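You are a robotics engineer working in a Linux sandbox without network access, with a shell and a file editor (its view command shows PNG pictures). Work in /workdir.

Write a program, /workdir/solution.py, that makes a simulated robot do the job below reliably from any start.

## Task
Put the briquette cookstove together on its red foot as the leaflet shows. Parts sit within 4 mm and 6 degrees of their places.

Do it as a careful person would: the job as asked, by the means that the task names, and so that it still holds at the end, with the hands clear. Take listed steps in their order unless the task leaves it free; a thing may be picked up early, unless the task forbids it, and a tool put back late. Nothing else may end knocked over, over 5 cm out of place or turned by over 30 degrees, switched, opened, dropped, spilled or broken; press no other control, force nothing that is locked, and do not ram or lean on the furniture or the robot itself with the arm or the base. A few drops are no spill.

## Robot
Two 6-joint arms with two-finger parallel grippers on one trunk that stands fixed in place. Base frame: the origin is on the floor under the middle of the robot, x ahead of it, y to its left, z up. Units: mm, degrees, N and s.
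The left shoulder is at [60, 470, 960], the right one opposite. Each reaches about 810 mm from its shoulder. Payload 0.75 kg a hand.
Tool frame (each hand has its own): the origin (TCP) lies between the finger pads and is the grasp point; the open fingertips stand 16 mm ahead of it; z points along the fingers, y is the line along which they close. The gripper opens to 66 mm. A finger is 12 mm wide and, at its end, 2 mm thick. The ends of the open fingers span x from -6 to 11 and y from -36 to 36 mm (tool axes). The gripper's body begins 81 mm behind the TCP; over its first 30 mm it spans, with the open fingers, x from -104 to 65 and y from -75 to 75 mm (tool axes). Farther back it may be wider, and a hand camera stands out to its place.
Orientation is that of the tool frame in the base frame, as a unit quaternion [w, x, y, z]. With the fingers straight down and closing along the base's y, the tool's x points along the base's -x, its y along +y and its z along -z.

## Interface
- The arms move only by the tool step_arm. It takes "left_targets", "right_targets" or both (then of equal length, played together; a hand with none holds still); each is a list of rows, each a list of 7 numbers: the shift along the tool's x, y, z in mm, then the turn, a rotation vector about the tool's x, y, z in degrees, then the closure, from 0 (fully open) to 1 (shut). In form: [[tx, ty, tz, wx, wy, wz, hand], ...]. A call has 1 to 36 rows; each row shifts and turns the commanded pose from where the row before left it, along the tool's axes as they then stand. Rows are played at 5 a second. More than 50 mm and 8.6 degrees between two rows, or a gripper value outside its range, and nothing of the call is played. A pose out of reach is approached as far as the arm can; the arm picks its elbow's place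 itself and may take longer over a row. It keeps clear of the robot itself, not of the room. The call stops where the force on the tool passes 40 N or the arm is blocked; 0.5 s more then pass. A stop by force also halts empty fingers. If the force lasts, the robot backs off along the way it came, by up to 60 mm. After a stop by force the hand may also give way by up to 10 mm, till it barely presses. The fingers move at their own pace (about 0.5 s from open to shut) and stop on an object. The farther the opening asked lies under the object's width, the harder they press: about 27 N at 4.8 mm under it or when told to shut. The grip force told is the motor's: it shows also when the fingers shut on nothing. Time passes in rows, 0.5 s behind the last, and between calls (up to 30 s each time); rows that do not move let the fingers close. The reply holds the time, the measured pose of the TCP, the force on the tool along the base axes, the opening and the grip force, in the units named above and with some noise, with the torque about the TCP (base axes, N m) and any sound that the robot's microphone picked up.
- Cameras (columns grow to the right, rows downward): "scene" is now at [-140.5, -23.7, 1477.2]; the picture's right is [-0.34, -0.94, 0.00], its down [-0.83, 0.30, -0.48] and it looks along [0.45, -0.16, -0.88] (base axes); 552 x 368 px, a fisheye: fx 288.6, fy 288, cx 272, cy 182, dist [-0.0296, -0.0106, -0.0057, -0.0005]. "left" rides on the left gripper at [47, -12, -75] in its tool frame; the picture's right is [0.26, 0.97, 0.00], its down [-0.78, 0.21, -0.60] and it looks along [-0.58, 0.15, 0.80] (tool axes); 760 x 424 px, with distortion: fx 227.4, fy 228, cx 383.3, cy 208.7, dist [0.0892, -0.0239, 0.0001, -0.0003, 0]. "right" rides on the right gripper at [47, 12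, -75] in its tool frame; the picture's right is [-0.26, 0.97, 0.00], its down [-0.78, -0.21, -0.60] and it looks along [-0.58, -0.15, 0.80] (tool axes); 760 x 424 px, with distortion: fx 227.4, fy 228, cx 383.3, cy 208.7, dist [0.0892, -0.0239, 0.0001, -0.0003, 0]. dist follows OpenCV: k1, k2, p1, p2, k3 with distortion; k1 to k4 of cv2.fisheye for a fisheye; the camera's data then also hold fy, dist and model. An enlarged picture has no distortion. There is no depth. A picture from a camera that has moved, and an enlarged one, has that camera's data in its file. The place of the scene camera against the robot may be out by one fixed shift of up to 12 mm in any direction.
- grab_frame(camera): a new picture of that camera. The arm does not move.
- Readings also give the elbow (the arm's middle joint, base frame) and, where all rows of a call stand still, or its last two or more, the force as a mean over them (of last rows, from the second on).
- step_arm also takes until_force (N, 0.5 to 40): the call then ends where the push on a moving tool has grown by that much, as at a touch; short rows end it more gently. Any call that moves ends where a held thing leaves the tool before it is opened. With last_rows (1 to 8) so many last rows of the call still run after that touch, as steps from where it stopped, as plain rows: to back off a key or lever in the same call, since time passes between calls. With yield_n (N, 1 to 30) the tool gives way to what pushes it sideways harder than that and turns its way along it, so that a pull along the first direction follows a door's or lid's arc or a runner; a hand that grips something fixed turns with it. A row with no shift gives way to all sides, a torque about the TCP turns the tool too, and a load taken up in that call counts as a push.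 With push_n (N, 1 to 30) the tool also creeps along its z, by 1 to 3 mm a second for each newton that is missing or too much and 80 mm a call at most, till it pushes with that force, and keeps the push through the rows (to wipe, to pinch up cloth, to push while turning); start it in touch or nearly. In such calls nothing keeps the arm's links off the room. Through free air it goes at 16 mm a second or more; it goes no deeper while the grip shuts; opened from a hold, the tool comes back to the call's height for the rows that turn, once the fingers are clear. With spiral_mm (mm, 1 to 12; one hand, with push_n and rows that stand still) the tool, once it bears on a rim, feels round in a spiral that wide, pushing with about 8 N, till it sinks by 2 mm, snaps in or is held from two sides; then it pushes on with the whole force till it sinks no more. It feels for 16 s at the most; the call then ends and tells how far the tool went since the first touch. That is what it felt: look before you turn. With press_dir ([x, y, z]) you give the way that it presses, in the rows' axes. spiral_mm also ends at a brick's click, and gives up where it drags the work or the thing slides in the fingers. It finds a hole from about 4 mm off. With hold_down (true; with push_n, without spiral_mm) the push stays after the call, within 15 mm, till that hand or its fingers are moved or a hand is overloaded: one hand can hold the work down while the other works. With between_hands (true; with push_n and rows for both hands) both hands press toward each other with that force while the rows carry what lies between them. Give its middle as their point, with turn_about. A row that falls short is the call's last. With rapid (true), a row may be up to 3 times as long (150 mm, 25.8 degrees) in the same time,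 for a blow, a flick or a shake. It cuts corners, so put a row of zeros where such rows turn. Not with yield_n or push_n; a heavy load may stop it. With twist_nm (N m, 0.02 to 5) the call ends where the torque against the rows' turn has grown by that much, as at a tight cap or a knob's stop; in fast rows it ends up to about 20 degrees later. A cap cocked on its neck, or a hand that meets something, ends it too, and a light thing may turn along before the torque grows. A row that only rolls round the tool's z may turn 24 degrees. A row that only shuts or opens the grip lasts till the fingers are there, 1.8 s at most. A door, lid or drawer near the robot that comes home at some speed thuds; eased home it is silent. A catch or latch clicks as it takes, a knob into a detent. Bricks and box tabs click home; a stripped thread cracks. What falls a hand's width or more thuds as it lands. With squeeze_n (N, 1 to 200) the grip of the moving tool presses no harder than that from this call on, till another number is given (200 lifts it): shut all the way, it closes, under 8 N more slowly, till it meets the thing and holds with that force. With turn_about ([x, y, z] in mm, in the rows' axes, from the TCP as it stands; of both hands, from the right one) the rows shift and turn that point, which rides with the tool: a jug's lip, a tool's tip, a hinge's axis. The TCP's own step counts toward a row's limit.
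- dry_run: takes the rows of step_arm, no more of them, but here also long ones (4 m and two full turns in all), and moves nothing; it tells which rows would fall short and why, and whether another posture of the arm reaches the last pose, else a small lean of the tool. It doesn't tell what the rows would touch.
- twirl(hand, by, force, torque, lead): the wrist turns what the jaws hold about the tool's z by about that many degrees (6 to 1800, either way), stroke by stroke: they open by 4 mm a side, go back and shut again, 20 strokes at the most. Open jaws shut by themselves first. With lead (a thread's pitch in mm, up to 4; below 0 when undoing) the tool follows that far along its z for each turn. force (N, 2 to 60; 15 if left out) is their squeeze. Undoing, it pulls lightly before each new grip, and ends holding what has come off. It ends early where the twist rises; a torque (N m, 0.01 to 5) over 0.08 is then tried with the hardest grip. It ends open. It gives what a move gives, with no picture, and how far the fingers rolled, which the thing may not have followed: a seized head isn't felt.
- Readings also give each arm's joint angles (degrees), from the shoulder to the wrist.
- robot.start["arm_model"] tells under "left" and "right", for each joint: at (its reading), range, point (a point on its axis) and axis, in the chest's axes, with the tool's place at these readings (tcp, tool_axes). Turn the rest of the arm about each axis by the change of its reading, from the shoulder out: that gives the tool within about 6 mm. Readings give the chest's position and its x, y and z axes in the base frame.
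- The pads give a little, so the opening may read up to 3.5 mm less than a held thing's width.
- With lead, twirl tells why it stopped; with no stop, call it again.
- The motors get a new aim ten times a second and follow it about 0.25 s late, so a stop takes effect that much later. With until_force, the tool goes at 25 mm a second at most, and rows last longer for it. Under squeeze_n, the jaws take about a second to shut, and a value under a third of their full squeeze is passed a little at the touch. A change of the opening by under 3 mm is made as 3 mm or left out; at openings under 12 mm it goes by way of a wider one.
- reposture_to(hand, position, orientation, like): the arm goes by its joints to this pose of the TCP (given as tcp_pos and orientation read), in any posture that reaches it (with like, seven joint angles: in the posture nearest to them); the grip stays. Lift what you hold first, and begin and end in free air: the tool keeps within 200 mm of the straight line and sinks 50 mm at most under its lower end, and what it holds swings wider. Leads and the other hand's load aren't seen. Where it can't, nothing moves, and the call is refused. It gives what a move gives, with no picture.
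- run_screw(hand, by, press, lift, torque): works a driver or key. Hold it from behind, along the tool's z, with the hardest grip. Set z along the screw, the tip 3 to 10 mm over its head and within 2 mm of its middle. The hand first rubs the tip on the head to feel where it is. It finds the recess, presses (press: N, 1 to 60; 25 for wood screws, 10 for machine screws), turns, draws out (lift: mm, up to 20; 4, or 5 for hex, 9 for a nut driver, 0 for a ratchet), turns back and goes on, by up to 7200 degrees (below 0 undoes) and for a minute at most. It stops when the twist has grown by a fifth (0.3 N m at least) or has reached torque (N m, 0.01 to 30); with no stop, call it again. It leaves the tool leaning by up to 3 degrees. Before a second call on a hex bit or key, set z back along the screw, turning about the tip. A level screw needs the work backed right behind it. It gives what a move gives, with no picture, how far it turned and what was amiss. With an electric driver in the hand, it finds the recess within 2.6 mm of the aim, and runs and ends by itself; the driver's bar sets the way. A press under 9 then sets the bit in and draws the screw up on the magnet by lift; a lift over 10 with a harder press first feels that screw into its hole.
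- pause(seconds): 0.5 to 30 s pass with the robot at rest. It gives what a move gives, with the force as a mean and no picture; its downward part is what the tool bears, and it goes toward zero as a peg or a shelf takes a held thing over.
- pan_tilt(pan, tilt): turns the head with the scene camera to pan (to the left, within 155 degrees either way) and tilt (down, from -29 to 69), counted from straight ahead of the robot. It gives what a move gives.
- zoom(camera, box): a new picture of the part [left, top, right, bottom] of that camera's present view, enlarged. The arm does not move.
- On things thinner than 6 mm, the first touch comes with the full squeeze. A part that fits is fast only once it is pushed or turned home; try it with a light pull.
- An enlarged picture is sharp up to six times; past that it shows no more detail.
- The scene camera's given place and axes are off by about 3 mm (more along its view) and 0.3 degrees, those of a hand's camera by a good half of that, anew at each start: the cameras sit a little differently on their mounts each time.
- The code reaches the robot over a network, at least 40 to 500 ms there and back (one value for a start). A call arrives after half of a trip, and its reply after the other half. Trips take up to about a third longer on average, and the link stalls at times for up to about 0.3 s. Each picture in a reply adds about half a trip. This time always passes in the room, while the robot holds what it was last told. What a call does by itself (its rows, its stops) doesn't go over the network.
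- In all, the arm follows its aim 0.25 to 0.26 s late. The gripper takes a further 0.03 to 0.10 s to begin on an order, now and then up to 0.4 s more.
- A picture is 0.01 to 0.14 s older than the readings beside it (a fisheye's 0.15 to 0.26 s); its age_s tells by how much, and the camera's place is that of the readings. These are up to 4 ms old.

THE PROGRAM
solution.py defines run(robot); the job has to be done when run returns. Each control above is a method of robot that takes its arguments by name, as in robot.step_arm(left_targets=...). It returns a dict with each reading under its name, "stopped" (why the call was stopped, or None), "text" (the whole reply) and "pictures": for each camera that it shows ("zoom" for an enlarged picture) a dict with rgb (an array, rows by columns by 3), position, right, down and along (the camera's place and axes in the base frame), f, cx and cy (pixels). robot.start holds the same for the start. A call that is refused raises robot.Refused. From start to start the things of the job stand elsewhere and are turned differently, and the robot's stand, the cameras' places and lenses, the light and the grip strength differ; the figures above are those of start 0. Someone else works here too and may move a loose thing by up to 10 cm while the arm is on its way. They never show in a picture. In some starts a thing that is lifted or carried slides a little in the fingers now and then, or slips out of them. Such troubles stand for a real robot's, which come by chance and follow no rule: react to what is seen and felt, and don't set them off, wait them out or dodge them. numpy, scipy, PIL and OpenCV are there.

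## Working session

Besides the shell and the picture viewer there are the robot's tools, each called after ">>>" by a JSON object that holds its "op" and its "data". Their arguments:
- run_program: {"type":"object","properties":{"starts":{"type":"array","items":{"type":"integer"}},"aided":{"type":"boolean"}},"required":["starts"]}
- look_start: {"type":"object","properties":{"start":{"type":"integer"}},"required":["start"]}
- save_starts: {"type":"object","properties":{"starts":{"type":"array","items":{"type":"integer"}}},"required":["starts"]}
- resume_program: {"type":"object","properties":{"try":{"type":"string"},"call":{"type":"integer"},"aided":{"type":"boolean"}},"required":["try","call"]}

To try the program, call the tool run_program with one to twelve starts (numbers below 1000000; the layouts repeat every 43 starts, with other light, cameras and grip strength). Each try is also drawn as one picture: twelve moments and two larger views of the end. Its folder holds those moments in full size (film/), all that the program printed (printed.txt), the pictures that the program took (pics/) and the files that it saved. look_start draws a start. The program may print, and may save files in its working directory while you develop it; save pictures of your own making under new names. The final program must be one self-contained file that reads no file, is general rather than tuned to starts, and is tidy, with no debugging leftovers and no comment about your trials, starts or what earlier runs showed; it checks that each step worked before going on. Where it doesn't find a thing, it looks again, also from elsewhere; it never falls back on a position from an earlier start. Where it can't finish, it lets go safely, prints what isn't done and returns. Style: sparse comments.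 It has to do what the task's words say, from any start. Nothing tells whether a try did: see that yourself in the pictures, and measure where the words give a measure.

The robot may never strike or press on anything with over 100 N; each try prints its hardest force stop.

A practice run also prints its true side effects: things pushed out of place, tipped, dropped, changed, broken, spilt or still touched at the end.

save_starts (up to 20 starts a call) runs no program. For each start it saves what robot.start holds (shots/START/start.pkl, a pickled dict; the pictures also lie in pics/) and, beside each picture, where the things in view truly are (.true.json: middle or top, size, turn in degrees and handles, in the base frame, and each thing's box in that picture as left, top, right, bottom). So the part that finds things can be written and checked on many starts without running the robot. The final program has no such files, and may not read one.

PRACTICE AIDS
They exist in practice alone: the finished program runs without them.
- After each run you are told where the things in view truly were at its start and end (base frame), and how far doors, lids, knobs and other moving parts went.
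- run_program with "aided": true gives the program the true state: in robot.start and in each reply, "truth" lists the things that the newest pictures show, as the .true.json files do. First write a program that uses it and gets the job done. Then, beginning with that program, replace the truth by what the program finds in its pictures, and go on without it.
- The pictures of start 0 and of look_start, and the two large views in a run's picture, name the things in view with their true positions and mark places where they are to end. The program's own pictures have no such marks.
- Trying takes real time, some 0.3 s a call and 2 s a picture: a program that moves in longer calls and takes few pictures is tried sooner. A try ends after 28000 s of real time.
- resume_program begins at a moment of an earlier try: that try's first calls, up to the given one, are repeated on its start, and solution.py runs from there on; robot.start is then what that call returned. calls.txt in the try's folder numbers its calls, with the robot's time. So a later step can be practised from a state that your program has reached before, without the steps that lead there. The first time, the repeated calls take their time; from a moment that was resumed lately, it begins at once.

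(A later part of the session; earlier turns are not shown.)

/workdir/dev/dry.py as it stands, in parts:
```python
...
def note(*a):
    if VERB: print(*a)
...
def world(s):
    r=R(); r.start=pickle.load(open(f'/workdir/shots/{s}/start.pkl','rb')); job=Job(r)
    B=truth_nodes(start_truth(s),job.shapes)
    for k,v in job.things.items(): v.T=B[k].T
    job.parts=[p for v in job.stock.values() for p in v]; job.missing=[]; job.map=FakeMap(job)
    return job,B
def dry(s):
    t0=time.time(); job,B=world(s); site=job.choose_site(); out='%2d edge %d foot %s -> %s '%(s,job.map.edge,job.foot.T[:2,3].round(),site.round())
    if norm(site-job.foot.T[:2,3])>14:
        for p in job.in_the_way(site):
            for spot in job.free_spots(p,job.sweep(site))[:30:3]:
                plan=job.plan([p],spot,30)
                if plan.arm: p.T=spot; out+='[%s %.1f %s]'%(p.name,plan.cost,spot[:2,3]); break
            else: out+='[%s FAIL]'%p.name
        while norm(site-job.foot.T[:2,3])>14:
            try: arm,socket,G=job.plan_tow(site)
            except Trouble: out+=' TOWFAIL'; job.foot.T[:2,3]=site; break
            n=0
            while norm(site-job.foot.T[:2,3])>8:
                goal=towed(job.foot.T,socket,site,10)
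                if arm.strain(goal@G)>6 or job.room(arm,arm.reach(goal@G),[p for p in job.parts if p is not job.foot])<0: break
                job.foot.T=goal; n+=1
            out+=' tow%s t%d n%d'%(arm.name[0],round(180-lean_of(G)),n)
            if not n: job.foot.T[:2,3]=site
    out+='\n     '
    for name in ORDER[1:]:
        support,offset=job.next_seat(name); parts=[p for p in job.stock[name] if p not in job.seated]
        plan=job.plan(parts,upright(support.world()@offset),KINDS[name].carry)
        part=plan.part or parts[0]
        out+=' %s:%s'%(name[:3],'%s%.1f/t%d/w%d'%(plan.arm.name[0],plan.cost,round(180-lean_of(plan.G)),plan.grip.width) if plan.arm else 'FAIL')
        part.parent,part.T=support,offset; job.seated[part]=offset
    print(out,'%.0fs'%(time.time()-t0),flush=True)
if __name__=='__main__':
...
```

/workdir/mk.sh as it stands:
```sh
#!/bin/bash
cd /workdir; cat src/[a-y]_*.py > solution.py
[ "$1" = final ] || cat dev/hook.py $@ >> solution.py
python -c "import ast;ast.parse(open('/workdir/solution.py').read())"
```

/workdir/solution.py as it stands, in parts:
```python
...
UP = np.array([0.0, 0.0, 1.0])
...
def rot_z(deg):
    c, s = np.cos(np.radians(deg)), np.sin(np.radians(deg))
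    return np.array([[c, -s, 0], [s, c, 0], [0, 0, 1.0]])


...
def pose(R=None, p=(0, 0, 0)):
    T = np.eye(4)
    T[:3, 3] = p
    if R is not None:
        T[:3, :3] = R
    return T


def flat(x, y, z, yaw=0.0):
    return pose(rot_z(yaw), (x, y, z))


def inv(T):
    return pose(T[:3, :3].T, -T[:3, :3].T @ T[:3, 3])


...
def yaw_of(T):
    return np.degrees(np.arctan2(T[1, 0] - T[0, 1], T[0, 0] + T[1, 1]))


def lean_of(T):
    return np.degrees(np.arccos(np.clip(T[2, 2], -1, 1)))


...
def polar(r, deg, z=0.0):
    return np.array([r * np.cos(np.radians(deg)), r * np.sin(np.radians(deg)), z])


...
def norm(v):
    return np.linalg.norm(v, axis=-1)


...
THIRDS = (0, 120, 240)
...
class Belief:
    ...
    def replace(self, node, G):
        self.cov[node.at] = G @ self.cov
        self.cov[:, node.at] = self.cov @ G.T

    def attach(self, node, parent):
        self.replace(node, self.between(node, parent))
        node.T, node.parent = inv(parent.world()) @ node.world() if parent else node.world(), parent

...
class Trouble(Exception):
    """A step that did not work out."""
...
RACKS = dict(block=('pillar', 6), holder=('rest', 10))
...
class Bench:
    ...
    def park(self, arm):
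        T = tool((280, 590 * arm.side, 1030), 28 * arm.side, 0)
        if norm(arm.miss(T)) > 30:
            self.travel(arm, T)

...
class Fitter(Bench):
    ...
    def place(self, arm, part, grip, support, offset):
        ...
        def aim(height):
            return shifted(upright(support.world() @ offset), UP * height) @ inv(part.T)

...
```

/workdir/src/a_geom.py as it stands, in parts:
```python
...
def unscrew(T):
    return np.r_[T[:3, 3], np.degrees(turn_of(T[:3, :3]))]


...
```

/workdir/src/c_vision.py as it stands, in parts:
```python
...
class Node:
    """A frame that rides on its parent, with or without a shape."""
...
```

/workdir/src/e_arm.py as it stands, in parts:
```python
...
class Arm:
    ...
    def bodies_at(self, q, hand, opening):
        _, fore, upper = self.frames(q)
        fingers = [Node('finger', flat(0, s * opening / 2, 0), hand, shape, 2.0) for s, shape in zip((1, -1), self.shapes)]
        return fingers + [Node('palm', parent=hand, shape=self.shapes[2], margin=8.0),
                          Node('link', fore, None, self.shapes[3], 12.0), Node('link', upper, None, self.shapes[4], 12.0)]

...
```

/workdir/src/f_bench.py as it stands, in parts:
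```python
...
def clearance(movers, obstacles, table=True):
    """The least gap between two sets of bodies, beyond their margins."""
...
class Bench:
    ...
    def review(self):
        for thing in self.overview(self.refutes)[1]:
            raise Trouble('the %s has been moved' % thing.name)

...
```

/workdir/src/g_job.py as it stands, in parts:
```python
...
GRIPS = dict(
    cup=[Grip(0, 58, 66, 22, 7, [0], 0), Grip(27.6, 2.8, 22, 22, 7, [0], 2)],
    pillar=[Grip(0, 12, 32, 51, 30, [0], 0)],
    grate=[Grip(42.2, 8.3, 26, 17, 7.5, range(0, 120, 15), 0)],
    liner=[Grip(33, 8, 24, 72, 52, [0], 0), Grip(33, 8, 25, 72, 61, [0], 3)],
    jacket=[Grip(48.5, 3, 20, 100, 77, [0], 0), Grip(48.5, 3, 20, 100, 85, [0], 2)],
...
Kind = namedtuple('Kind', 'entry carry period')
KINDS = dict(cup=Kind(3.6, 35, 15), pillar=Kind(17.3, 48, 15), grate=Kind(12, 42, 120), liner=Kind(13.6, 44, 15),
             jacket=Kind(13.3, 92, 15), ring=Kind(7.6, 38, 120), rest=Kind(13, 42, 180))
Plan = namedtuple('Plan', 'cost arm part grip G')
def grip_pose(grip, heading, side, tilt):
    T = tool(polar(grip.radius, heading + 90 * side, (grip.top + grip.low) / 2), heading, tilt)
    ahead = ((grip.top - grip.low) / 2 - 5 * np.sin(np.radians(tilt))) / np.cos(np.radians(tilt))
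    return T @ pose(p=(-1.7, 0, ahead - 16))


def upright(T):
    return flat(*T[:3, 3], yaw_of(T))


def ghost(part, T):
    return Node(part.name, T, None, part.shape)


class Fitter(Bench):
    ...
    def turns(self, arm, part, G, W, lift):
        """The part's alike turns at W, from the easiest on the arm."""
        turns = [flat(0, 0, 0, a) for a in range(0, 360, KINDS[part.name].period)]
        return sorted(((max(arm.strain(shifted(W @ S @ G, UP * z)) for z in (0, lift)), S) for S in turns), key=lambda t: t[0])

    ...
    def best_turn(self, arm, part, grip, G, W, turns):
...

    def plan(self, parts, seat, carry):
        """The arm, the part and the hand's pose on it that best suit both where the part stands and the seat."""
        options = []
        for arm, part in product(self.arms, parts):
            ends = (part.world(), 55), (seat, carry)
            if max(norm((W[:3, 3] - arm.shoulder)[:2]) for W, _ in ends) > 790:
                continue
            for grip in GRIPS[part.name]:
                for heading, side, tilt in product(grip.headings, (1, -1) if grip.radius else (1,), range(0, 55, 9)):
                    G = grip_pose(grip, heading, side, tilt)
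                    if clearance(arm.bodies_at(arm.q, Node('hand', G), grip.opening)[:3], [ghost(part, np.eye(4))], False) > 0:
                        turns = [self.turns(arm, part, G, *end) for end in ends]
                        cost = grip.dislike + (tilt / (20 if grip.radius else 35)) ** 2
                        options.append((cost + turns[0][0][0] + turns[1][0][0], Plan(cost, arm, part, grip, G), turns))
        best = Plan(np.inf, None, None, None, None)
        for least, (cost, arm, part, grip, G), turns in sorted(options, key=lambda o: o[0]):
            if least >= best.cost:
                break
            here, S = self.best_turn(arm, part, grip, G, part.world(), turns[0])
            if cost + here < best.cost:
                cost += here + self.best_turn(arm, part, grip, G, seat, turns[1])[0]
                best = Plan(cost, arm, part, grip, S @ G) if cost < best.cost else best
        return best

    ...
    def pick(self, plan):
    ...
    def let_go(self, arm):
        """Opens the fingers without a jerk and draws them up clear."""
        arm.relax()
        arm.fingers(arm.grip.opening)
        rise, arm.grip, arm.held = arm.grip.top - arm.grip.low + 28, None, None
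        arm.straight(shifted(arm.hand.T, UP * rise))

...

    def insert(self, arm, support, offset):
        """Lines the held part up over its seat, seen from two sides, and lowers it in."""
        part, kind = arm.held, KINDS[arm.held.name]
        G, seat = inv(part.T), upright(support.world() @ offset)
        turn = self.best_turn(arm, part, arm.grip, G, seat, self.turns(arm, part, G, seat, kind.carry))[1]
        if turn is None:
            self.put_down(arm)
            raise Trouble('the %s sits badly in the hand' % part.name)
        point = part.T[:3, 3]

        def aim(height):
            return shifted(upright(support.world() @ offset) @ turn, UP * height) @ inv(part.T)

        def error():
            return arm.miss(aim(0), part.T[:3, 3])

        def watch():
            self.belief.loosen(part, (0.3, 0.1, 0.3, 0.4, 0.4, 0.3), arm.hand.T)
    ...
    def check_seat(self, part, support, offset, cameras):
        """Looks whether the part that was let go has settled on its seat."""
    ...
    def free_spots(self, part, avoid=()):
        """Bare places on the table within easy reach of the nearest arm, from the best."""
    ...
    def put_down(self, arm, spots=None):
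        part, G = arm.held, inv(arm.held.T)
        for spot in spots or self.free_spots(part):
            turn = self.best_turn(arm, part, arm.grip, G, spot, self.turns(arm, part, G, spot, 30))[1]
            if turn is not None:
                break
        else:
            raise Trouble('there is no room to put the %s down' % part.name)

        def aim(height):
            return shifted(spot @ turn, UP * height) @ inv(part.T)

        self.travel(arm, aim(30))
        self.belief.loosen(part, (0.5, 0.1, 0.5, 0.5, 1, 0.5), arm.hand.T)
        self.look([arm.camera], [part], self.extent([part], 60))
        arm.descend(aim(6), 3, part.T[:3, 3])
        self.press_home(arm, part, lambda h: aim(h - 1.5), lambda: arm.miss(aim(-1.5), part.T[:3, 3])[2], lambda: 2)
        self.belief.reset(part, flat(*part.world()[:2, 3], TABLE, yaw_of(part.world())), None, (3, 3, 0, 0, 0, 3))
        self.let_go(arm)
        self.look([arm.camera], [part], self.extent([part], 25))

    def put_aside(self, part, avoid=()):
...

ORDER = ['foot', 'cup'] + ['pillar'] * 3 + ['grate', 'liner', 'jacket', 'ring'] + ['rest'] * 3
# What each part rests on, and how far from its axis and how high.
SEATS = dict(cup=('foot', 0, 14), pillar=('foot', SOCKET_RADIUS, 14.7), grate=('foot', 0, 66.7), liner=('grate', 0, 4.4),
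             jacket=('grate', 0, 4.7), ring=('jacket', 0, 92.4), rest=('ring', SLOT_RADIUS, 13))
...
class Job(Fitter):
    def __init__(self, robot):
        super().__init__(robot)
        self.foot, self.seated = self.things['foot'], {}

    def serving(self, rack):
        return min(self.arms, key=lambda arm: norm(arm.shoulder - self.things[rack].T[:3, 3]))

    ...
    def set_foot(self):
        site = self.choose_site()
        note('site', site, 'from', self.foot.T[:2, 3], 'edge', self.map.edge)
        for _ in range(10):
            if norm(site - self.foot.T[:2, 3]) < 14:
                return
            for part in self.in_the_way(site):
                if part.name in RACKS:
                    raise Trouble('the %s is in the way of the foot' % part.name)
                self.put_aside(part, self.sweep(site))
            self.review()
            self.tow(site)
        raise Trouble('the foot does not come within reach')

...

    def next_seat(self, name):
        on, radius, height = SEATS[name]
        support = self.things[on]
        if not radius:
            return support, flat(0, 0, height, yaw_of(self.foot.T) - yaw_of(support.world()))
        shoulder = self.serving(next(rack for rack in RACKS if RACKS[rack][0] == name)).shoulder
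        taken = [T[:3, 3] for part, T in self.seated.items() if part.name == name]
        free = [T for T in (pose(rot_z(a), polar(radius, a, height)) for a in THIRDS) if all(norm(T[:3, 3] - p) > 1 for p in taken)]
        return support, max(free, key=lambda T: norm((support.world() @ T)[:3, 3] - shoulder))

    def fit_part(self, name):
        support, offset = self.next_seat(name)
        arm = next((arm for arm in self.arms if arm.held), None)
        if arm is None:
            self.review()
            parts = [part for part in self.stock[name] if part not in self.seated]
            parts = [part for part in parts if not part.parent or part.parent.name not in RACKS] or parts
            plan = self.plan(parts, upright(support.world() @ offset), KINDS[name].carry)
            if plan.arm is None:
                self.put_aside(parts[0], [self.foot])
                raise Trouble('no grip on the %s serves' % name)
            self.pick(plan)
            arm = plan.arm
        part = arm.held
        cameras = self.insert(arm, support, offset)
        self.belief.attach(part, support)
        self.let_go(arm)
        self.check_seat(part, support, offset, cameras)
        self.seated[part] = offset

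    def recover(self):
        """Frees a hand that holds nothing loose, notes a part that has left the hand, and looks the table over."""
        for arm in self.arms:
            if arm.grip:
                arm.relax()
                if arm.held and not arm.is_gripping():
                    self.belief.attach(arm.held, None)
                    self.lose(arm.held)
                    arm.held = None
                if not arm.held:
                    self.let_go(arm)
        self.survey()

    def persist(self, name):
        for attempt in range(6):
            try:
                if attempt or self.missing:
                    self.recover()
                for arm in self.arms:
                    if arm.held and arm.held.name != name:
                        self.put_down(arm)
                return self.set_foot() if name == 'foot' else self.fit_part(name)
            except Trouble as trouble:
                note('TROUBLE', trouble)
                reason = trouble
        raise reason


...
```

```bash
cd /workdir && ls src && cat > dev/d12.py <<'EOF'
exec(open('/workdir/dev/dry.py').read().split("if __name__")[0])
job,B=world(12); arm=job.right
print(unscrew(job.things['holder'].T))
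part=job.stock['rest'][0]
for grip in GRIPS['rest']:
    for tilt in range(0,55,9):
        G=grip_pose(grip,grip.headings[0],1,tilt)
        own=clearance(arm.bodies_at(arm.q,Node('hand',G),grip.opening)[:3],[ghost(part,np.eye(4))],False)
        s=''
        for p in job.stock['rest']:
            t=job.turns(arm,p,G,p.world(),55); s+=' | %s %.1f'%(np.round([x[0] for x in t],1),job.best_turn(arm,p,grip,G,p.world(),t)[0])
        print(grip.width,tilt,round(own,1),s)
EOF
python dev/d12.py
```

```text
a_geom.py
b_shapes.py
c_vision.py
d_table.py
e_arm.py
f_bench.py
g_job.py
[ 432. -319.  740.    0.    0.   18.]
6 0 7.0  | [ 0. inf] 0.0 | [ 0. inf] 0.0 | [ 0. inf] 0.0
6 9 7.0  | [0.2 inf] 0.2 | [0.2 inf] 0.2 | [0.1 inf] 0.1
6 18 7.0  | [2.6 inf] 2.6 | [2.5 inf] 2.5 | [2.2 inf] 2.2
6 27 7.0  | [inf inf] inf | [inf inf] inf | [inf inf] inf
6 36 7.0  | [inf inf] inf | [inf inf] inf | [inf inf] inf
6 45 7.0  | [inf inf] inf | [inf inf] inf | [inf inf] inf
6 54 7.0  | [inf inf] inf | [inf inf] inf | [inf inf] inf
42 0 6.0  | [0.2 0.2] 0.2 | [0.2 0.2] 0.2 | [0.2 0.3] 0.2
42 9 6.0  | [0.3 0.3] 0.3 | [0.2 0.3] 0.2 | [0.2 0.3] 0.2
42 18 6.0  | [0.3 0.4] 0.3 | [0.3 0.4] 0.3 | [0.3 0.5] 0.3
42 27 6.0  | [0.6 0.7] 0.6 | [0.5 0.7] 0.5 | [0.4 0.9] 0.4
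42 36 6.0  | [0.9 1.1] 0.9 | [0.9 1.1] 0.9 | [0.8 1.2] 0.8
42 45 6.0  | [1.3 1.4] 1.4 | [1.3 1.4] 1.3 | [1.2 1.5] 1.5
42 54 6.0  | [1.7 1.7] 1.7 | [1.7 1.7] 1.7 | [1.7 1.7] 1.7
```

```bash
cd /workdir && python - <<'EOF'
p='src/g_job.py'; s=open(p).read()
a=s.index("    def insert(self, arm, support, offset):"); b=s.index("        point = part.T[:3, 3]\n")
s=s[:a]+'''    def insert(self, arm, support, offset):
        """Lines the held part up over its seat, seen from two sides, and lowers it in."""
        part, kind, seat = arm.held, KINDS[arm.held.name], upright(support.world() @ offset)
'''+s[b:]
s=s.replace("upright(support.world() @ offset) @ turn, UP * height)","upright(support.world() @ offset), UP * height)")
s=s.replace('''    def plan(self, parts, seat, carry):''','''    def turn_held(self, arm, seat, carry):
        G = inv(arm.held.T)
        return self.best_turn(arm, arm.held, arm.grip, G, seat, self.turns(arm, arm.held, G, seat, carry))

    def plan(self, parts, seat, carry):''')
s=s.replace('''        part, G = arm.held, inv(arm.held.T)
        for spot in spots or self.free_spots(part):
            turn = self.best_turn(arm, part, arm.grip, G, spot, self.turns(arm, part, G, spot, 30))[1]
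''','''        part = arm.held
        for spot in spots or self.free_spots(part):
            turn = self.turn_held(arm, spot, 30)[1]
''')
s=s.replace("rest=Kind(13, 42, 180)","rest=Kind(13, 38, 180)")
s=s.replace("ORDER = ['foot', 'cup'] + ['pillar'] * 3 + ['grate', 'liner', 'jacket', 'ring'] + ['rest'] * 3\n# What each part rests on,","# In the leaflet's order: what each part rests on,")
a=s.index("    def next_seat(self, name):"); b=s.index("    def recover(self):")
s=s[:a]+'''    def free_seats(self, name):
        """The places still to be filled, as poses on their support, from the farthest."""
        on, radius, height = SEATS[name]
        turn = flat(0, 0, 0, yaw_of(self.foot.T) - yaw_of(self.things[on].world()))
        seats = [turn @ pose(rot_z(a), polar(radius, a, height)) for a in (THIRDS if radius else (0,))]
        taken = [T[:3, 3] for part, T in self.seated.items() if part.name == name]
        shoulder = self.serving('block' if name == 'pillar' else 'holder').shoulder
        return sorted((T for T in seats if all(norm(T[:3, 3] - p) > 20 for p in taken)),
                      key=lambda T: -norm((self.things[on].world() @ T)[:3, 3] - shoulder))

    def choose_part(self, name):
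        """Strays go first. A seat that no grip on a racked part serves is filled from a neighbouring seat."""
        support, spare = self.things[SEATS[name][0]], [part for part in self.stock[name] if part not in self.seated]
        spare = [part for part in spare if not part.parent or part.parent.name not in RACKS] or spare
        options = []
        for rank, offset in enumerate(self.free_seats(name)):
            for extra, parts in ((0, spare), (12, [part for part in self.stock[name] if part in self.seated])):
                if all(cost > extra + 5 * rank for cost, _ in options):
                    plan = self.plan(parts, upright(support.world() @ offset), KINDS[name].carry)
                    options.append((plan.cost + extra + 5 * rank, plan))
        plan = min(options, key=lambda o: o[0])[1]
        return plan if plan.arm else plan._replace(part=spare[0])

    def fit_part(self, name):
        support = self.things[SEATS[name][0]]
        if not any(arm.held for arm in self.arms):
            self.review()
            plan = self.choose_part(name)
            if plan.arm is None:
                return self.put_aside(plan.part, [self.foot])
            self.seated.pop(plan.part, None)
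            self.pick(plan)
        arm = next(arm for arm in self.arms if arm.held)
        part, options = arm.held, []
        for rank, offset in enumerate(self.free_seats(name)):
            cost, turn = self.turn_held(arm, upright(support.world() @ offset), KINDS[name].carry)
            options.append((cost + 5 * rank, offset, turn))
        _, offset, turn = min(options, key=lambda o: o[0])
        if turn is None:
            return self.put_down(arm)
        cameras = self.insert(arm, support, offset @ turn)
        self.belief.attach(part, support)
        self.let_go(arm)
        self.check_seat(part, support, offset @ turn, cameras)
        self.seated[part] = offset @ turn

'''+s[b:]
a=s.index("    def persist(self, name):")
s=s[:a]+'''    def is_done(self, name):
        return self.sited if name == 'foot' else not self.free_seats(name)

    def persist(self, name):
        """Works at one step till it is done, recovering from what goes wrong."""
        trouble = None
        for _ in range(12):
            try:
                if trouble or self.missing:
                    self.recover()
                trouble = None
                for arm in self.arms:
                    if arm.held and arm.held.name != name:
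                        self.put_down(arm)
                self.set_foot() if name == 'foot' else self.fit_part(name)
                if self.is_done(name):
                    return
            except Trouble as error:
                note('TROUBLE', error)
                trouble = error
        raise trouble or Trouble('no grip on the %s serves' % name)


def run(robot):
    job = Job(robot)
    for name in ['foot', *SEATS]:
        job.persist(name)
    for arm in job.arms:
        job.park(arm)
'''
s=s.replace("self.foot, self.seated = self.things['foot'], {}","self.foot, self.sited, self.seated = self.things['foot'], False, {}")
s=s.replace('''            if norm(site - self.foot.T[:2, 3]) < 14:
                return
''','''            self.sited = norm(site - self.foot.T[:2, 3]) < 14
            if self.sited:
                return
''')
open(p,'w').write(s)
p='dev/dry.py'; s=open(p).read()
a=s.index("    for name in ORDER[1:]:"); b=s.index("    print(out,")
s=s[:a]+'''    for name in SEATS:
      for _ in range(5):
        if job.is_done(name): break
        plan=job.choose_part(name); part=plan.part; support=job.things[SEATS[name][0]]
        out+=' %s:%s'%(name[:3],'%s%.1f/t%d/w%d'%(plan.arm.name[0],plan.cost,round(180-lean_of(plan.G)),plan.grip.width) if plan.arm else 'FAIL')
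        if not plan.arm: break
        arm=plan.arm; job.seated.pop(part,None); arm.held,arm.grip=part,plan.grip; part.T=inv(plan.G); part.parent=arm.hand
        c,offset,turn=min(((c+5*r,o,t) for r,o in enumerate(job.free_seats(name)) for c,t in [job.turn_held(arm,upright(support.world()@o),KINDS[name].carry)]),key=lambda o:o[0])
        part.parent,part.T=support,offset@turn; job.seated[part]=part.T; arm.held=None
'''+s[b:]
open(p,'w').write(s)
EOF
python dev/dry.py 12 13 22; ./mk.sh; python -c "
import ast,sys
src=open('/workdir/solution.py').read(); exec(compile(src,'s','exec'),{})"
```

```text
12 edge 341 foot [568. -68.] -> [426. -20.] [liner 0.0 [536.11 330.  ]][cup 0.0 [ 506.11 -240.  ]] towr t18 n15
      cup:r2.3/t9/w58 pil:l1.1/t27/w12 pil:l0.5/t18/w12 pil:l0.0/t0/w12 gra:l0.3/t9/w8 lin:l0.9/t18/w8 jac:r1.9/t9/w3 rin:r0.7/t18/w44 res:r6.1/t18/w6 res:r1.6/t18/w42 res:r1.1/t9/w6 3s
13 edge 267 foot [533. -20.] -> [422. -20.] [cup 0.0 [ 432.11 -210.  ]] towr t18 n11
      cup:r2.3/t9/w58 pil:l1.4/t27/w12 pil:l0.3/t9/w12 pil:l0.4/t9/w12 gra:l0.3/t9/w8 lin:l0.9/t18/w8 jac:r2.2/t9/w3 rin:r0.8/t27/w44 res:r4.5/t27/w6 res:r1.7/t18/w42 res:r2.2/t9/w6 3s
22 edge 365 foot [560. -48.] -> [450 -20]  towr t18 n11
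      cup:l2.4/t18/w58 pil:l1.7/t36/w12 pil:l0.5/t18/w12 pil:l0.1/t9/w12 gra:l3.6/t36/w8 lin:l1.1/t18/w8 jac:r2.4/t18/w3 rin:r1.5/t36/w44 res:r4.2/t27/w6 res:r1.6/t18/w42 res:r3.1/t18/w6 2s
```

>>> {"op": "run_program", "data": {"starts": [0,1,4,18]}}

```text
start 0: the program ran to its end; ended at 1817 s after 1468 calls; force stops 0; side effects: cs rest0 is still touched; picture: runs/012_start0/film.png
truly, at the start (base frame, mm): stove foot middle [559.0, 2.0, 756.0], turned -93.0 degrees; ash cup middle [411.0, -43.0, 751.0], turned -24.0 degrees; pillar middle [402.0, 397.0, 778.0], turned -97.0 degrees; pillar middle [395.0, 349.0, 778.0], turned -97.0 degrees; pillar middle [389.0, 301.0, 778.0], turned -97.0 degrees; grate middle [614.0, 197.0, 749.0], turned 70.0 degrees; clay liner middle [622.0, 340.0, 776.0], turned -174.0 degrees; stove jacket middle [521.0, -171.0, 790.0], turned -87.0 degrees; top ring middle [581.0, -454.0, 755.0], turned -176.0 degrees; pot rest middle [375.0, -201.0, 770.0], turned -90.0 degrees; pot rest middle [375.0, -249.0, 770.0], turned -90.0 degrees; pot rest middle [374.0, -297.0, 770.0], turned -90.0 degrees; pillar block middle [395.0, 349.0, 753.0], turned -97.0 degrees; slotted holder middle [375.0, -249.0, 751.0], turned -90.0 degrees
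truly, at the end (base frame, mm): stove foot middle [409.0, -14.0, 756.0], turned -32.0 degrees; grate middle [400.0, -13.0, 815.0], turned 88.0 degrees; clay liner middle [410.0, -14.0, 847.0], turned -179.0 degrees; stove jacket middle [410.0, -13.0, 861.0], turned -108.0 degrees; top ring middle [411.0, -12.0, 918.0], turned -146.0 degrees; pot rest middle [432.0, 21.0, 966.0], turned -32.0 degrees; pot rest middle [375.0, -248.0, 770.0], turned -90.0 degrees; pot rest middle [374.0, -296.0, 770.0], turned -90.0 degrees; pillar block middle [394.0, 348.0, 753.0], turned -98.0 degrees; slotted holder middle [375.0, -248.0, 751.0], turned -90.0 degrees
EXC <run_path>.Trouble: the rest does not go into its place

start 1: the program ran to its end; ended at 785 s after 554 calls; force stops 0; side effects: none; picture: runs/012_start1/film.png
truly, at the start (base frame, mm): stove foot middle [428.0, -20.0, 756.0], turned -97.0 degrees; ash cup middle [632.0, -67.0, 751.0], turned -164.0 degrees; pillar middle [362.0, 294.0, 778.0], turned -81.0 degrees; pillar middle [370.0, 246.0, 778.0], turned -81.0 degrees; pillar middle [378.0, 199.0, 778.0], turned -81.0 degrees; grate middle [513.0, 180.0, 749.0], turned -133.0 degrees; clay liner middle [538.0, 374.0, 776.0], turned 83.0 degrees; stove jacket middle [563.0, -244.0, 790.0], turned 17.0 degrees; top ring middle [585.0, -451.0, 755.0], turned -82.0 degrees; pot rest middle [356.0, -245.0, 770.0], turned -107.0 degrees; pot rest middle [342.0, -290.0, 770.0], turned -107.0 degrees; pot rest middle [328.0, -336.0, 770.0], turned -107.0 degrees; pillar block middle [370.0, 246.0, 753.0], turned -81.0 degrees; slotted holder middle [342.0, -290.0, 751.0], turned -107.0 degrees
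truly, at the end (base frame, mm): stove foot middle [428.0, -20.0, 756.0], turned -97.0 degrees; ash cup middle [427.0, -20.0, 765.0], turned -93.0 degrees; grate middle [438.0, -21.0, 815.0], turned -97.0 degrees; stove jacket middle [428.0, -19.0, 861.0], turned -2.0 degrees; top ring middle [428.0, -18.0, 918.0], turned 22.0 degrees; pot rest middle [468.0, -23.0, 936.0], turned -98.0 degrees; pot rest middle [404.0, -50.0, 936.0], turned -37.0 degrees; pot rest middle [412.0, 19.0, 936.0], turned -158.0 degrees; slotted holder middle [342.0, -290.0, 751.0], turned -108.0 degrees; pillar block middle [371.0, 247.0, 753.0], turned -79.0 degrees

start 4: the program ran to its end; ended at 685 s after 624 calls; force stops 0; side effects: none; picture: runs/012_start4/film.png
truly, at the start (base frame, mm): stove foot middle [464.0, -180.0, 756.0], turned 173.0 degrees; ash cup middle [627.0, -168.0, 751.0], turned -47.0 degrees; pillar middle [386.0, 282.0, 778.0], turned -66.0 degrees; pillar middle [424.0, 194.0, 778.0], turned -66.0 degrees; grate middle [612.0, 95.0, 749.0], turned -140.0 degrees; clay liner middle [437.0, -3.0, 776.0], turned 40.0 degrees; stove jacket middle [664.0, -298.0, 790.0], turned -157.0 degrees; top ring middle [540.0, -465.0, 755.0], turned -101.0 degrees; pot rest middle [403.0, -364.0, 770.0], turned -92.0 degrees; pot rest middle [401.0, -412.0, 770.0], turned -92.0 degrees; pot rest middle [399.0, -460.0, 770.0], turned -92.0 degrees; pillar block middle [405.0, 238.0, 753.0], turned -66.0 degrees; slotted holder middle [401.0, -412.0, 751.0], turned -92.0 degrees
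truly, at the end (base frame, mm): stove foot middle [400.0, -40.0, 756.0], turned 140.0 degrees; ash cup middle [401.0, -39.0, 765.0], turned -27.0 degrees; pillar middle [459.0, -51.0, 786.0], turned -42.0 degrees; grate middle [394.0, -48.0, 815.0], turned 140.0 degrees; clay liner middle [400.0, -40.0, 847.0], turned 55.0 degrees; stove jacket middle [399.0, -40.0, 861.0], turned -78.0 degrees; top ring middle [399.0, -40.0, 918.0], turned -101.0 degrees; pot rest middle [386.0, -2.0, 936.0], turned -161.0 degrees; pot rest middle [438.0, -47.0, 936.0], turned -101.0 degrees; pot rest middle [372.0, -70.0, 936.0], turned -41.0 degrees; slotted holder middle [400.0, -413.0, 751.0], turned -91.0 degrees

start 18: the program ran to its end; ended at 902 s after 716 calls; force stops 1, the hardest at 40 N; side effects: none; picture: runs/012_start18/film.png
truly, at the start (base frame, mm): stove foot middle [645.0, -75.0, 756.0], turned 81.0 degrees; ash cup middle [463.0, -130.0, 751.0], turned 150.0 degrees; pillar middle [426.0, 235.0, 778.0], turned -88.0 degrees; pillar middle [428.0, 187.0, 778.0], turned -88.0 degrees; pillar middle [430.0, 139.0, 778.0], turned -88.0 degrees; grate middle [656.0, 171.0, 749.0], turned -106.0 degrees; clay liner middle [570.0, 359.0, 776.0], turned 79.0 degrees; stove jacket middle [470.0, 15.0, 790.0], turned 113.0 degrees; top ring middle [649.0, -362.0, 755.0], turned 94.0 degrees; pot rest middle [504.0, -419.0, 770.0], turned -103.0 degrees; pot rest middle [493.0, -466.0, 770.0], turned -103.0 degrees; pillar block middle [428.0, 187.0, 753.0], turned -88.0 degrees; slotted holder middle [504.0, -419.0, 751.0], turned -103.0 degrees
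truly, at the end (base frame, mm): stove foot middle [445.0, -27.0, 756.0], turned 83.0 degrees; ash cup middle [444.0, -27.0, 765.0], turned 158.0 degrees; pillar middle [481.0, 21.0, 786.0], turned -52.0 degrees; pillar middle [468.0, -82.0, 786.0], turned -158.0 degrees; grate middle [435.0, -26.0, 815.0], turned 83.0 degrees; stove jacket middle [445.0, -27.0, 861.0], turned 106.0 degrees; top ring middle [445.0, -26.0, 918.0], turned 83.0 degrees; pot rest middle [469.0, 6.0, 936.0], turned -38.0 degrees; pot rest middle [460.0, -63.0, 936.0], turned -157.0 degrees; pot rest middle [405.0, -21.0, 936.0], turned -97.0 degrees; slotted holder middle [504.0, -419.0, 751.0], turned -103.0 degrees
```

```bash
cd /workdir && for s in 0 1 4 18; do echo "=== $s"; grep -n "TROUBLE\|STOPPED\|TEXT\|released\|site\|tow \|real" runs/012_start$s/log.txt | cut -c1-190 | head -40; done
```

```text
=== 0
1: 17   12 site [421. -20.] from [579.7  -5.2] edge 336.0
15: 47   64 tow 1.39 left [-30.1  52.1   0. ] tilt 27.0
69:151  203 TROUBLE the holder has been moved
83:191  259 released [ 1.3 -0.1  0.2  0.4 -0.1  0.1] [np.float64(0.94), np.float64(0.94)]
118:252  339 released [-0.1  0.3 -0.   0.2 -0.1  0.3] [np.float64(0.97), np.float64(0.97)]
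150:311  410 released [ 0.2 -0.2  0.2 -0.2 -0.1  0.4] [np.float64(0.97), np.float64(0.97)]
173:353  465 released [ 0.6  0.1  0.3 -0.1 -0.5  0. ] [np.float64(0.94), np.float64(0.84)]
195:393  517 released [-0.2  0.1  0.1  0.2 -0.1  0. ] [np.float64(0.91), np.float64(0.91)]
219:433  569 released [ 0.5 -0.5 -0.1  0.2  0.1  0.7] [np.float64(0.88), np.float64(0.88)]
242:480  638 released [ 0.8  0.2  0.4 -0.4 -0.7  0.1] [np.float64(0.93), np.float64(0.93)]
243:483  638 TROUBLE the ring has been moved
263:525  702 released [ 1.6  0.1 -0.4  0.2 -0.2  3.6] [np.float64(0.83), np.float64(0.84)]
310:611  807 TROUBLE the rest does not go into its place
349:691  902 TROUBLE the rest does not go into its place
389:771  996 TROUBLE the rest does not go into its place
429:852 1092 TROUBLE the rest does not go into its place
468:938 1193 TROUBLE the rest does not go into its place
507:1012 1279 TROUBLE the rest does not go into its place
546:1087 1367 TROUBLE the rest does not go into its place
586:1162 1454 TROUBLE the rest does not go into its place
625:1240 1547 TROUBLE the rest does not go into its place
664:1317 1638 TROUBLE the rest does not go into its place
703:1387 1721 TROUBLE the rest does not go into its place
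742:1468 1817 TROUBLE the rest does not go into its place
777:1468 1817 real 2296.99 cpu 116.25
=== 1
1: 17   12 site [429.7  -6.7] from [429.7  -6.7] edge 268.0
22: 59   86 released [-0.   1.5  0.   0.3 -0.2 -0.1] [np.float64(0.96), np.float64(0.96)]
50:108  158 released [-0.1 -0.2  0.1  0.   0.3 -0.6] [np.float64(0.99), np.float64(0.99)]
84:175  244 released [-0.2  0.3  0.1  0.4 -0.  -0.1] [np.float64(0.98), np.float64(0.98)]
108:225  310 released [-0.4  0.3  0.4  0.5  0.4 -0.1] [np.float64(0.97), np.float64(0.97)]
129:267  360 released [-0.1  0.   0.2 -0.1 -0.  -0.1] [np.float64(0.96), np.float64(0.96)]
152:306  412 released [ 0.2  1.1  0.4  0.8  0.4 -0. ] [np.float64(0.89), np.float64(0.91)]
174:353  481 released [ 0.1  1.2  0.5  0.2 -0.  -0.5] [np.float64(0.93), np.float64(0.94)]
210:415  562 released [ 0.7 -0.4 -0.1  0.5  0.2  0. ] [np.float64(0.82), np.float64(0.82)]
234:456  621 released [ 0.1  0.5  0.1  0.5 -0.4 -0.3] [np.float64(0.99), np.float64(0.99)]
243:476  662 TROUBLE the rest is not seen where it should be
259:512  719 released [-0.5 -0.2  0.   0.3  0.2  0.1] [np.float64(0.94), np.float64(0.94)]
279:552  774 released [-0.1  0.6  0.   0.1  0.3 -0.1] [np.float64(0.96), np.float64(0.97)]
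296:554  785 real 793.67 cpu 61.86
=== 4
1: 17   11 site [405. -30.] from [ 467.8 -172.2] edge 320.0
19: 46   54 tow -0.34 right [-30.1  52.1   0. ] tilt 9.0
77:152  155 released [ 0.9  0.7  0.2  0.2  0.1 -0.1] [np.float64(0.96), np.float64(0.96)]
102:195  204 released [ 0.1 -0.  -0.   0.1 -0.1 -0.5] [np.float64(0.98), np.float64(0.98)]
128:242  256 released [ 0.2 -0.4 -0.1 -0.3 -0.3  0. ] [np.float64(0.97), np.float64(0.97)]
171:323  329 released [-1.   0.7  0.3  1.   1.   0. ] [np.float64(0.97), np.float64(0.97)]
194:369  383 released [0.2 0.2 0.  0.2 0.2 0.1] [np.float64(0.96), np.float64(0.96)]
223:414  434 released [-0.1  0.1 -0.4  0.2 -0.1 -0.5] [np.float64(0.91), np.float64(0.9)]
247:461  493 released [ 0.7  0.1  0.3 -0.2 -0.  -0.3] [np.float64(0.98), np.float64(0.99)]
268:503  540 released [-0.7 -0.4 -0.2 -0.2  0.2 -0.1] [np.float64(0.95), np.float64(0.95)]
290:542  586 released [-0.5  0.1  0.1  0.1  0.4  0.4] [np.float64(0.9), np.float64(0.9)]
311:585  636 released [-0.1 -0.2  0.   0.  -0.1  0.2] [np.float64(0.94), np.float64(0.93)]
332:622  674 released [-0.5  0.4  0.1  0.1  0.2 -0.1] [np.float64(0.96), np.float64(0.96)]
349:624  685 real 744.47 cpu 62.63
=== 18
1: 17   11 site [449. -20.] from [647.5 -64.5] edge 364.0
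28: 69   92 tow -0.79 right [-30.1  52.1   0. ] tilt 27.0
99:199  214 released [-1.1  0.5  0.1  0.2  0.   0. ] [np.float64(0.97), np.float64(0.97)]
129:251  288 released [-0.3 -0.1  0.1 -0.   0.1 -0.3] [np.float64(0.96), np.float64(0.96)]
157:300  344 released [-0.1 -0.3  0.2 -0.2 -0.   0.1] [np.float64(0.96), np.float64(0.96)]
158:303  344 TROUBLE the ring has been moved
182:352  405 released [ 0.3 -0.4  0.1 -0.3 -0.4 -0. ] [np.float64(0.96), np.float64(0.96)]
189:368  432 STOPPED stopped in row 6 (left hand): the arm was blocked; the commanded pose is now the measured one
190:368  432 TROUBLE the left arm was stopped in row 6 (left hand): the arm was blocked; the commanded pose is now the measured one
191:370  434 STOPPED stopped in row 4 (left hand): the force on the tool passed its limit at 40 N (the readings are from after the stop); the commanded pose is now the measured one
192:370  434 TROUBLE the left arm was stopped in row 4 (left hand): the force on the tool passed its limit at 40 N (the readings are from after the stop); the commanded pose is now the measu
195:382  458 TROUBLE the grate is not seen where it should be
198:393  485 TROUBLE a place is out of the left arm's reach
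227:454  570 released [-0.1 -0.3  0.2 -0.  -0.1 -0.1] [np.float64(0.93), np.float64(0.92)]
247:494  616 released [-0.5  1.  -0.4  0.   0.  -0.6] [np.float64(0.89), np.float64(0.89)]
275:549  688 released [-0.4  0.6 -0.1  0.1 -0.2 -1.2] [np.float64(0.92), np.float64(0.92)]
295:588  738 released [ 0.6  0.2  0.2 -0.   0.1  0.2] [np.float64(0.96), np.float64(0.96)]
318:632  789 released [-0.5 -0.5  0.  -0.5  0.4 -0.2] [np.float64(0.96), np.float64(0.96)]
341:673  840 released [ 0.2 -0.1  0.2 -0.4 -0.   0.1] [np.float64(0.94), np.float64(0.94)]
363:714  890 released [ 0.3  0.   0.2 -0.5  0.  -0. ] [np.float64(0.96), np.float64(0.96)]
380:716  902 real 908.17 cpu 73.65
```

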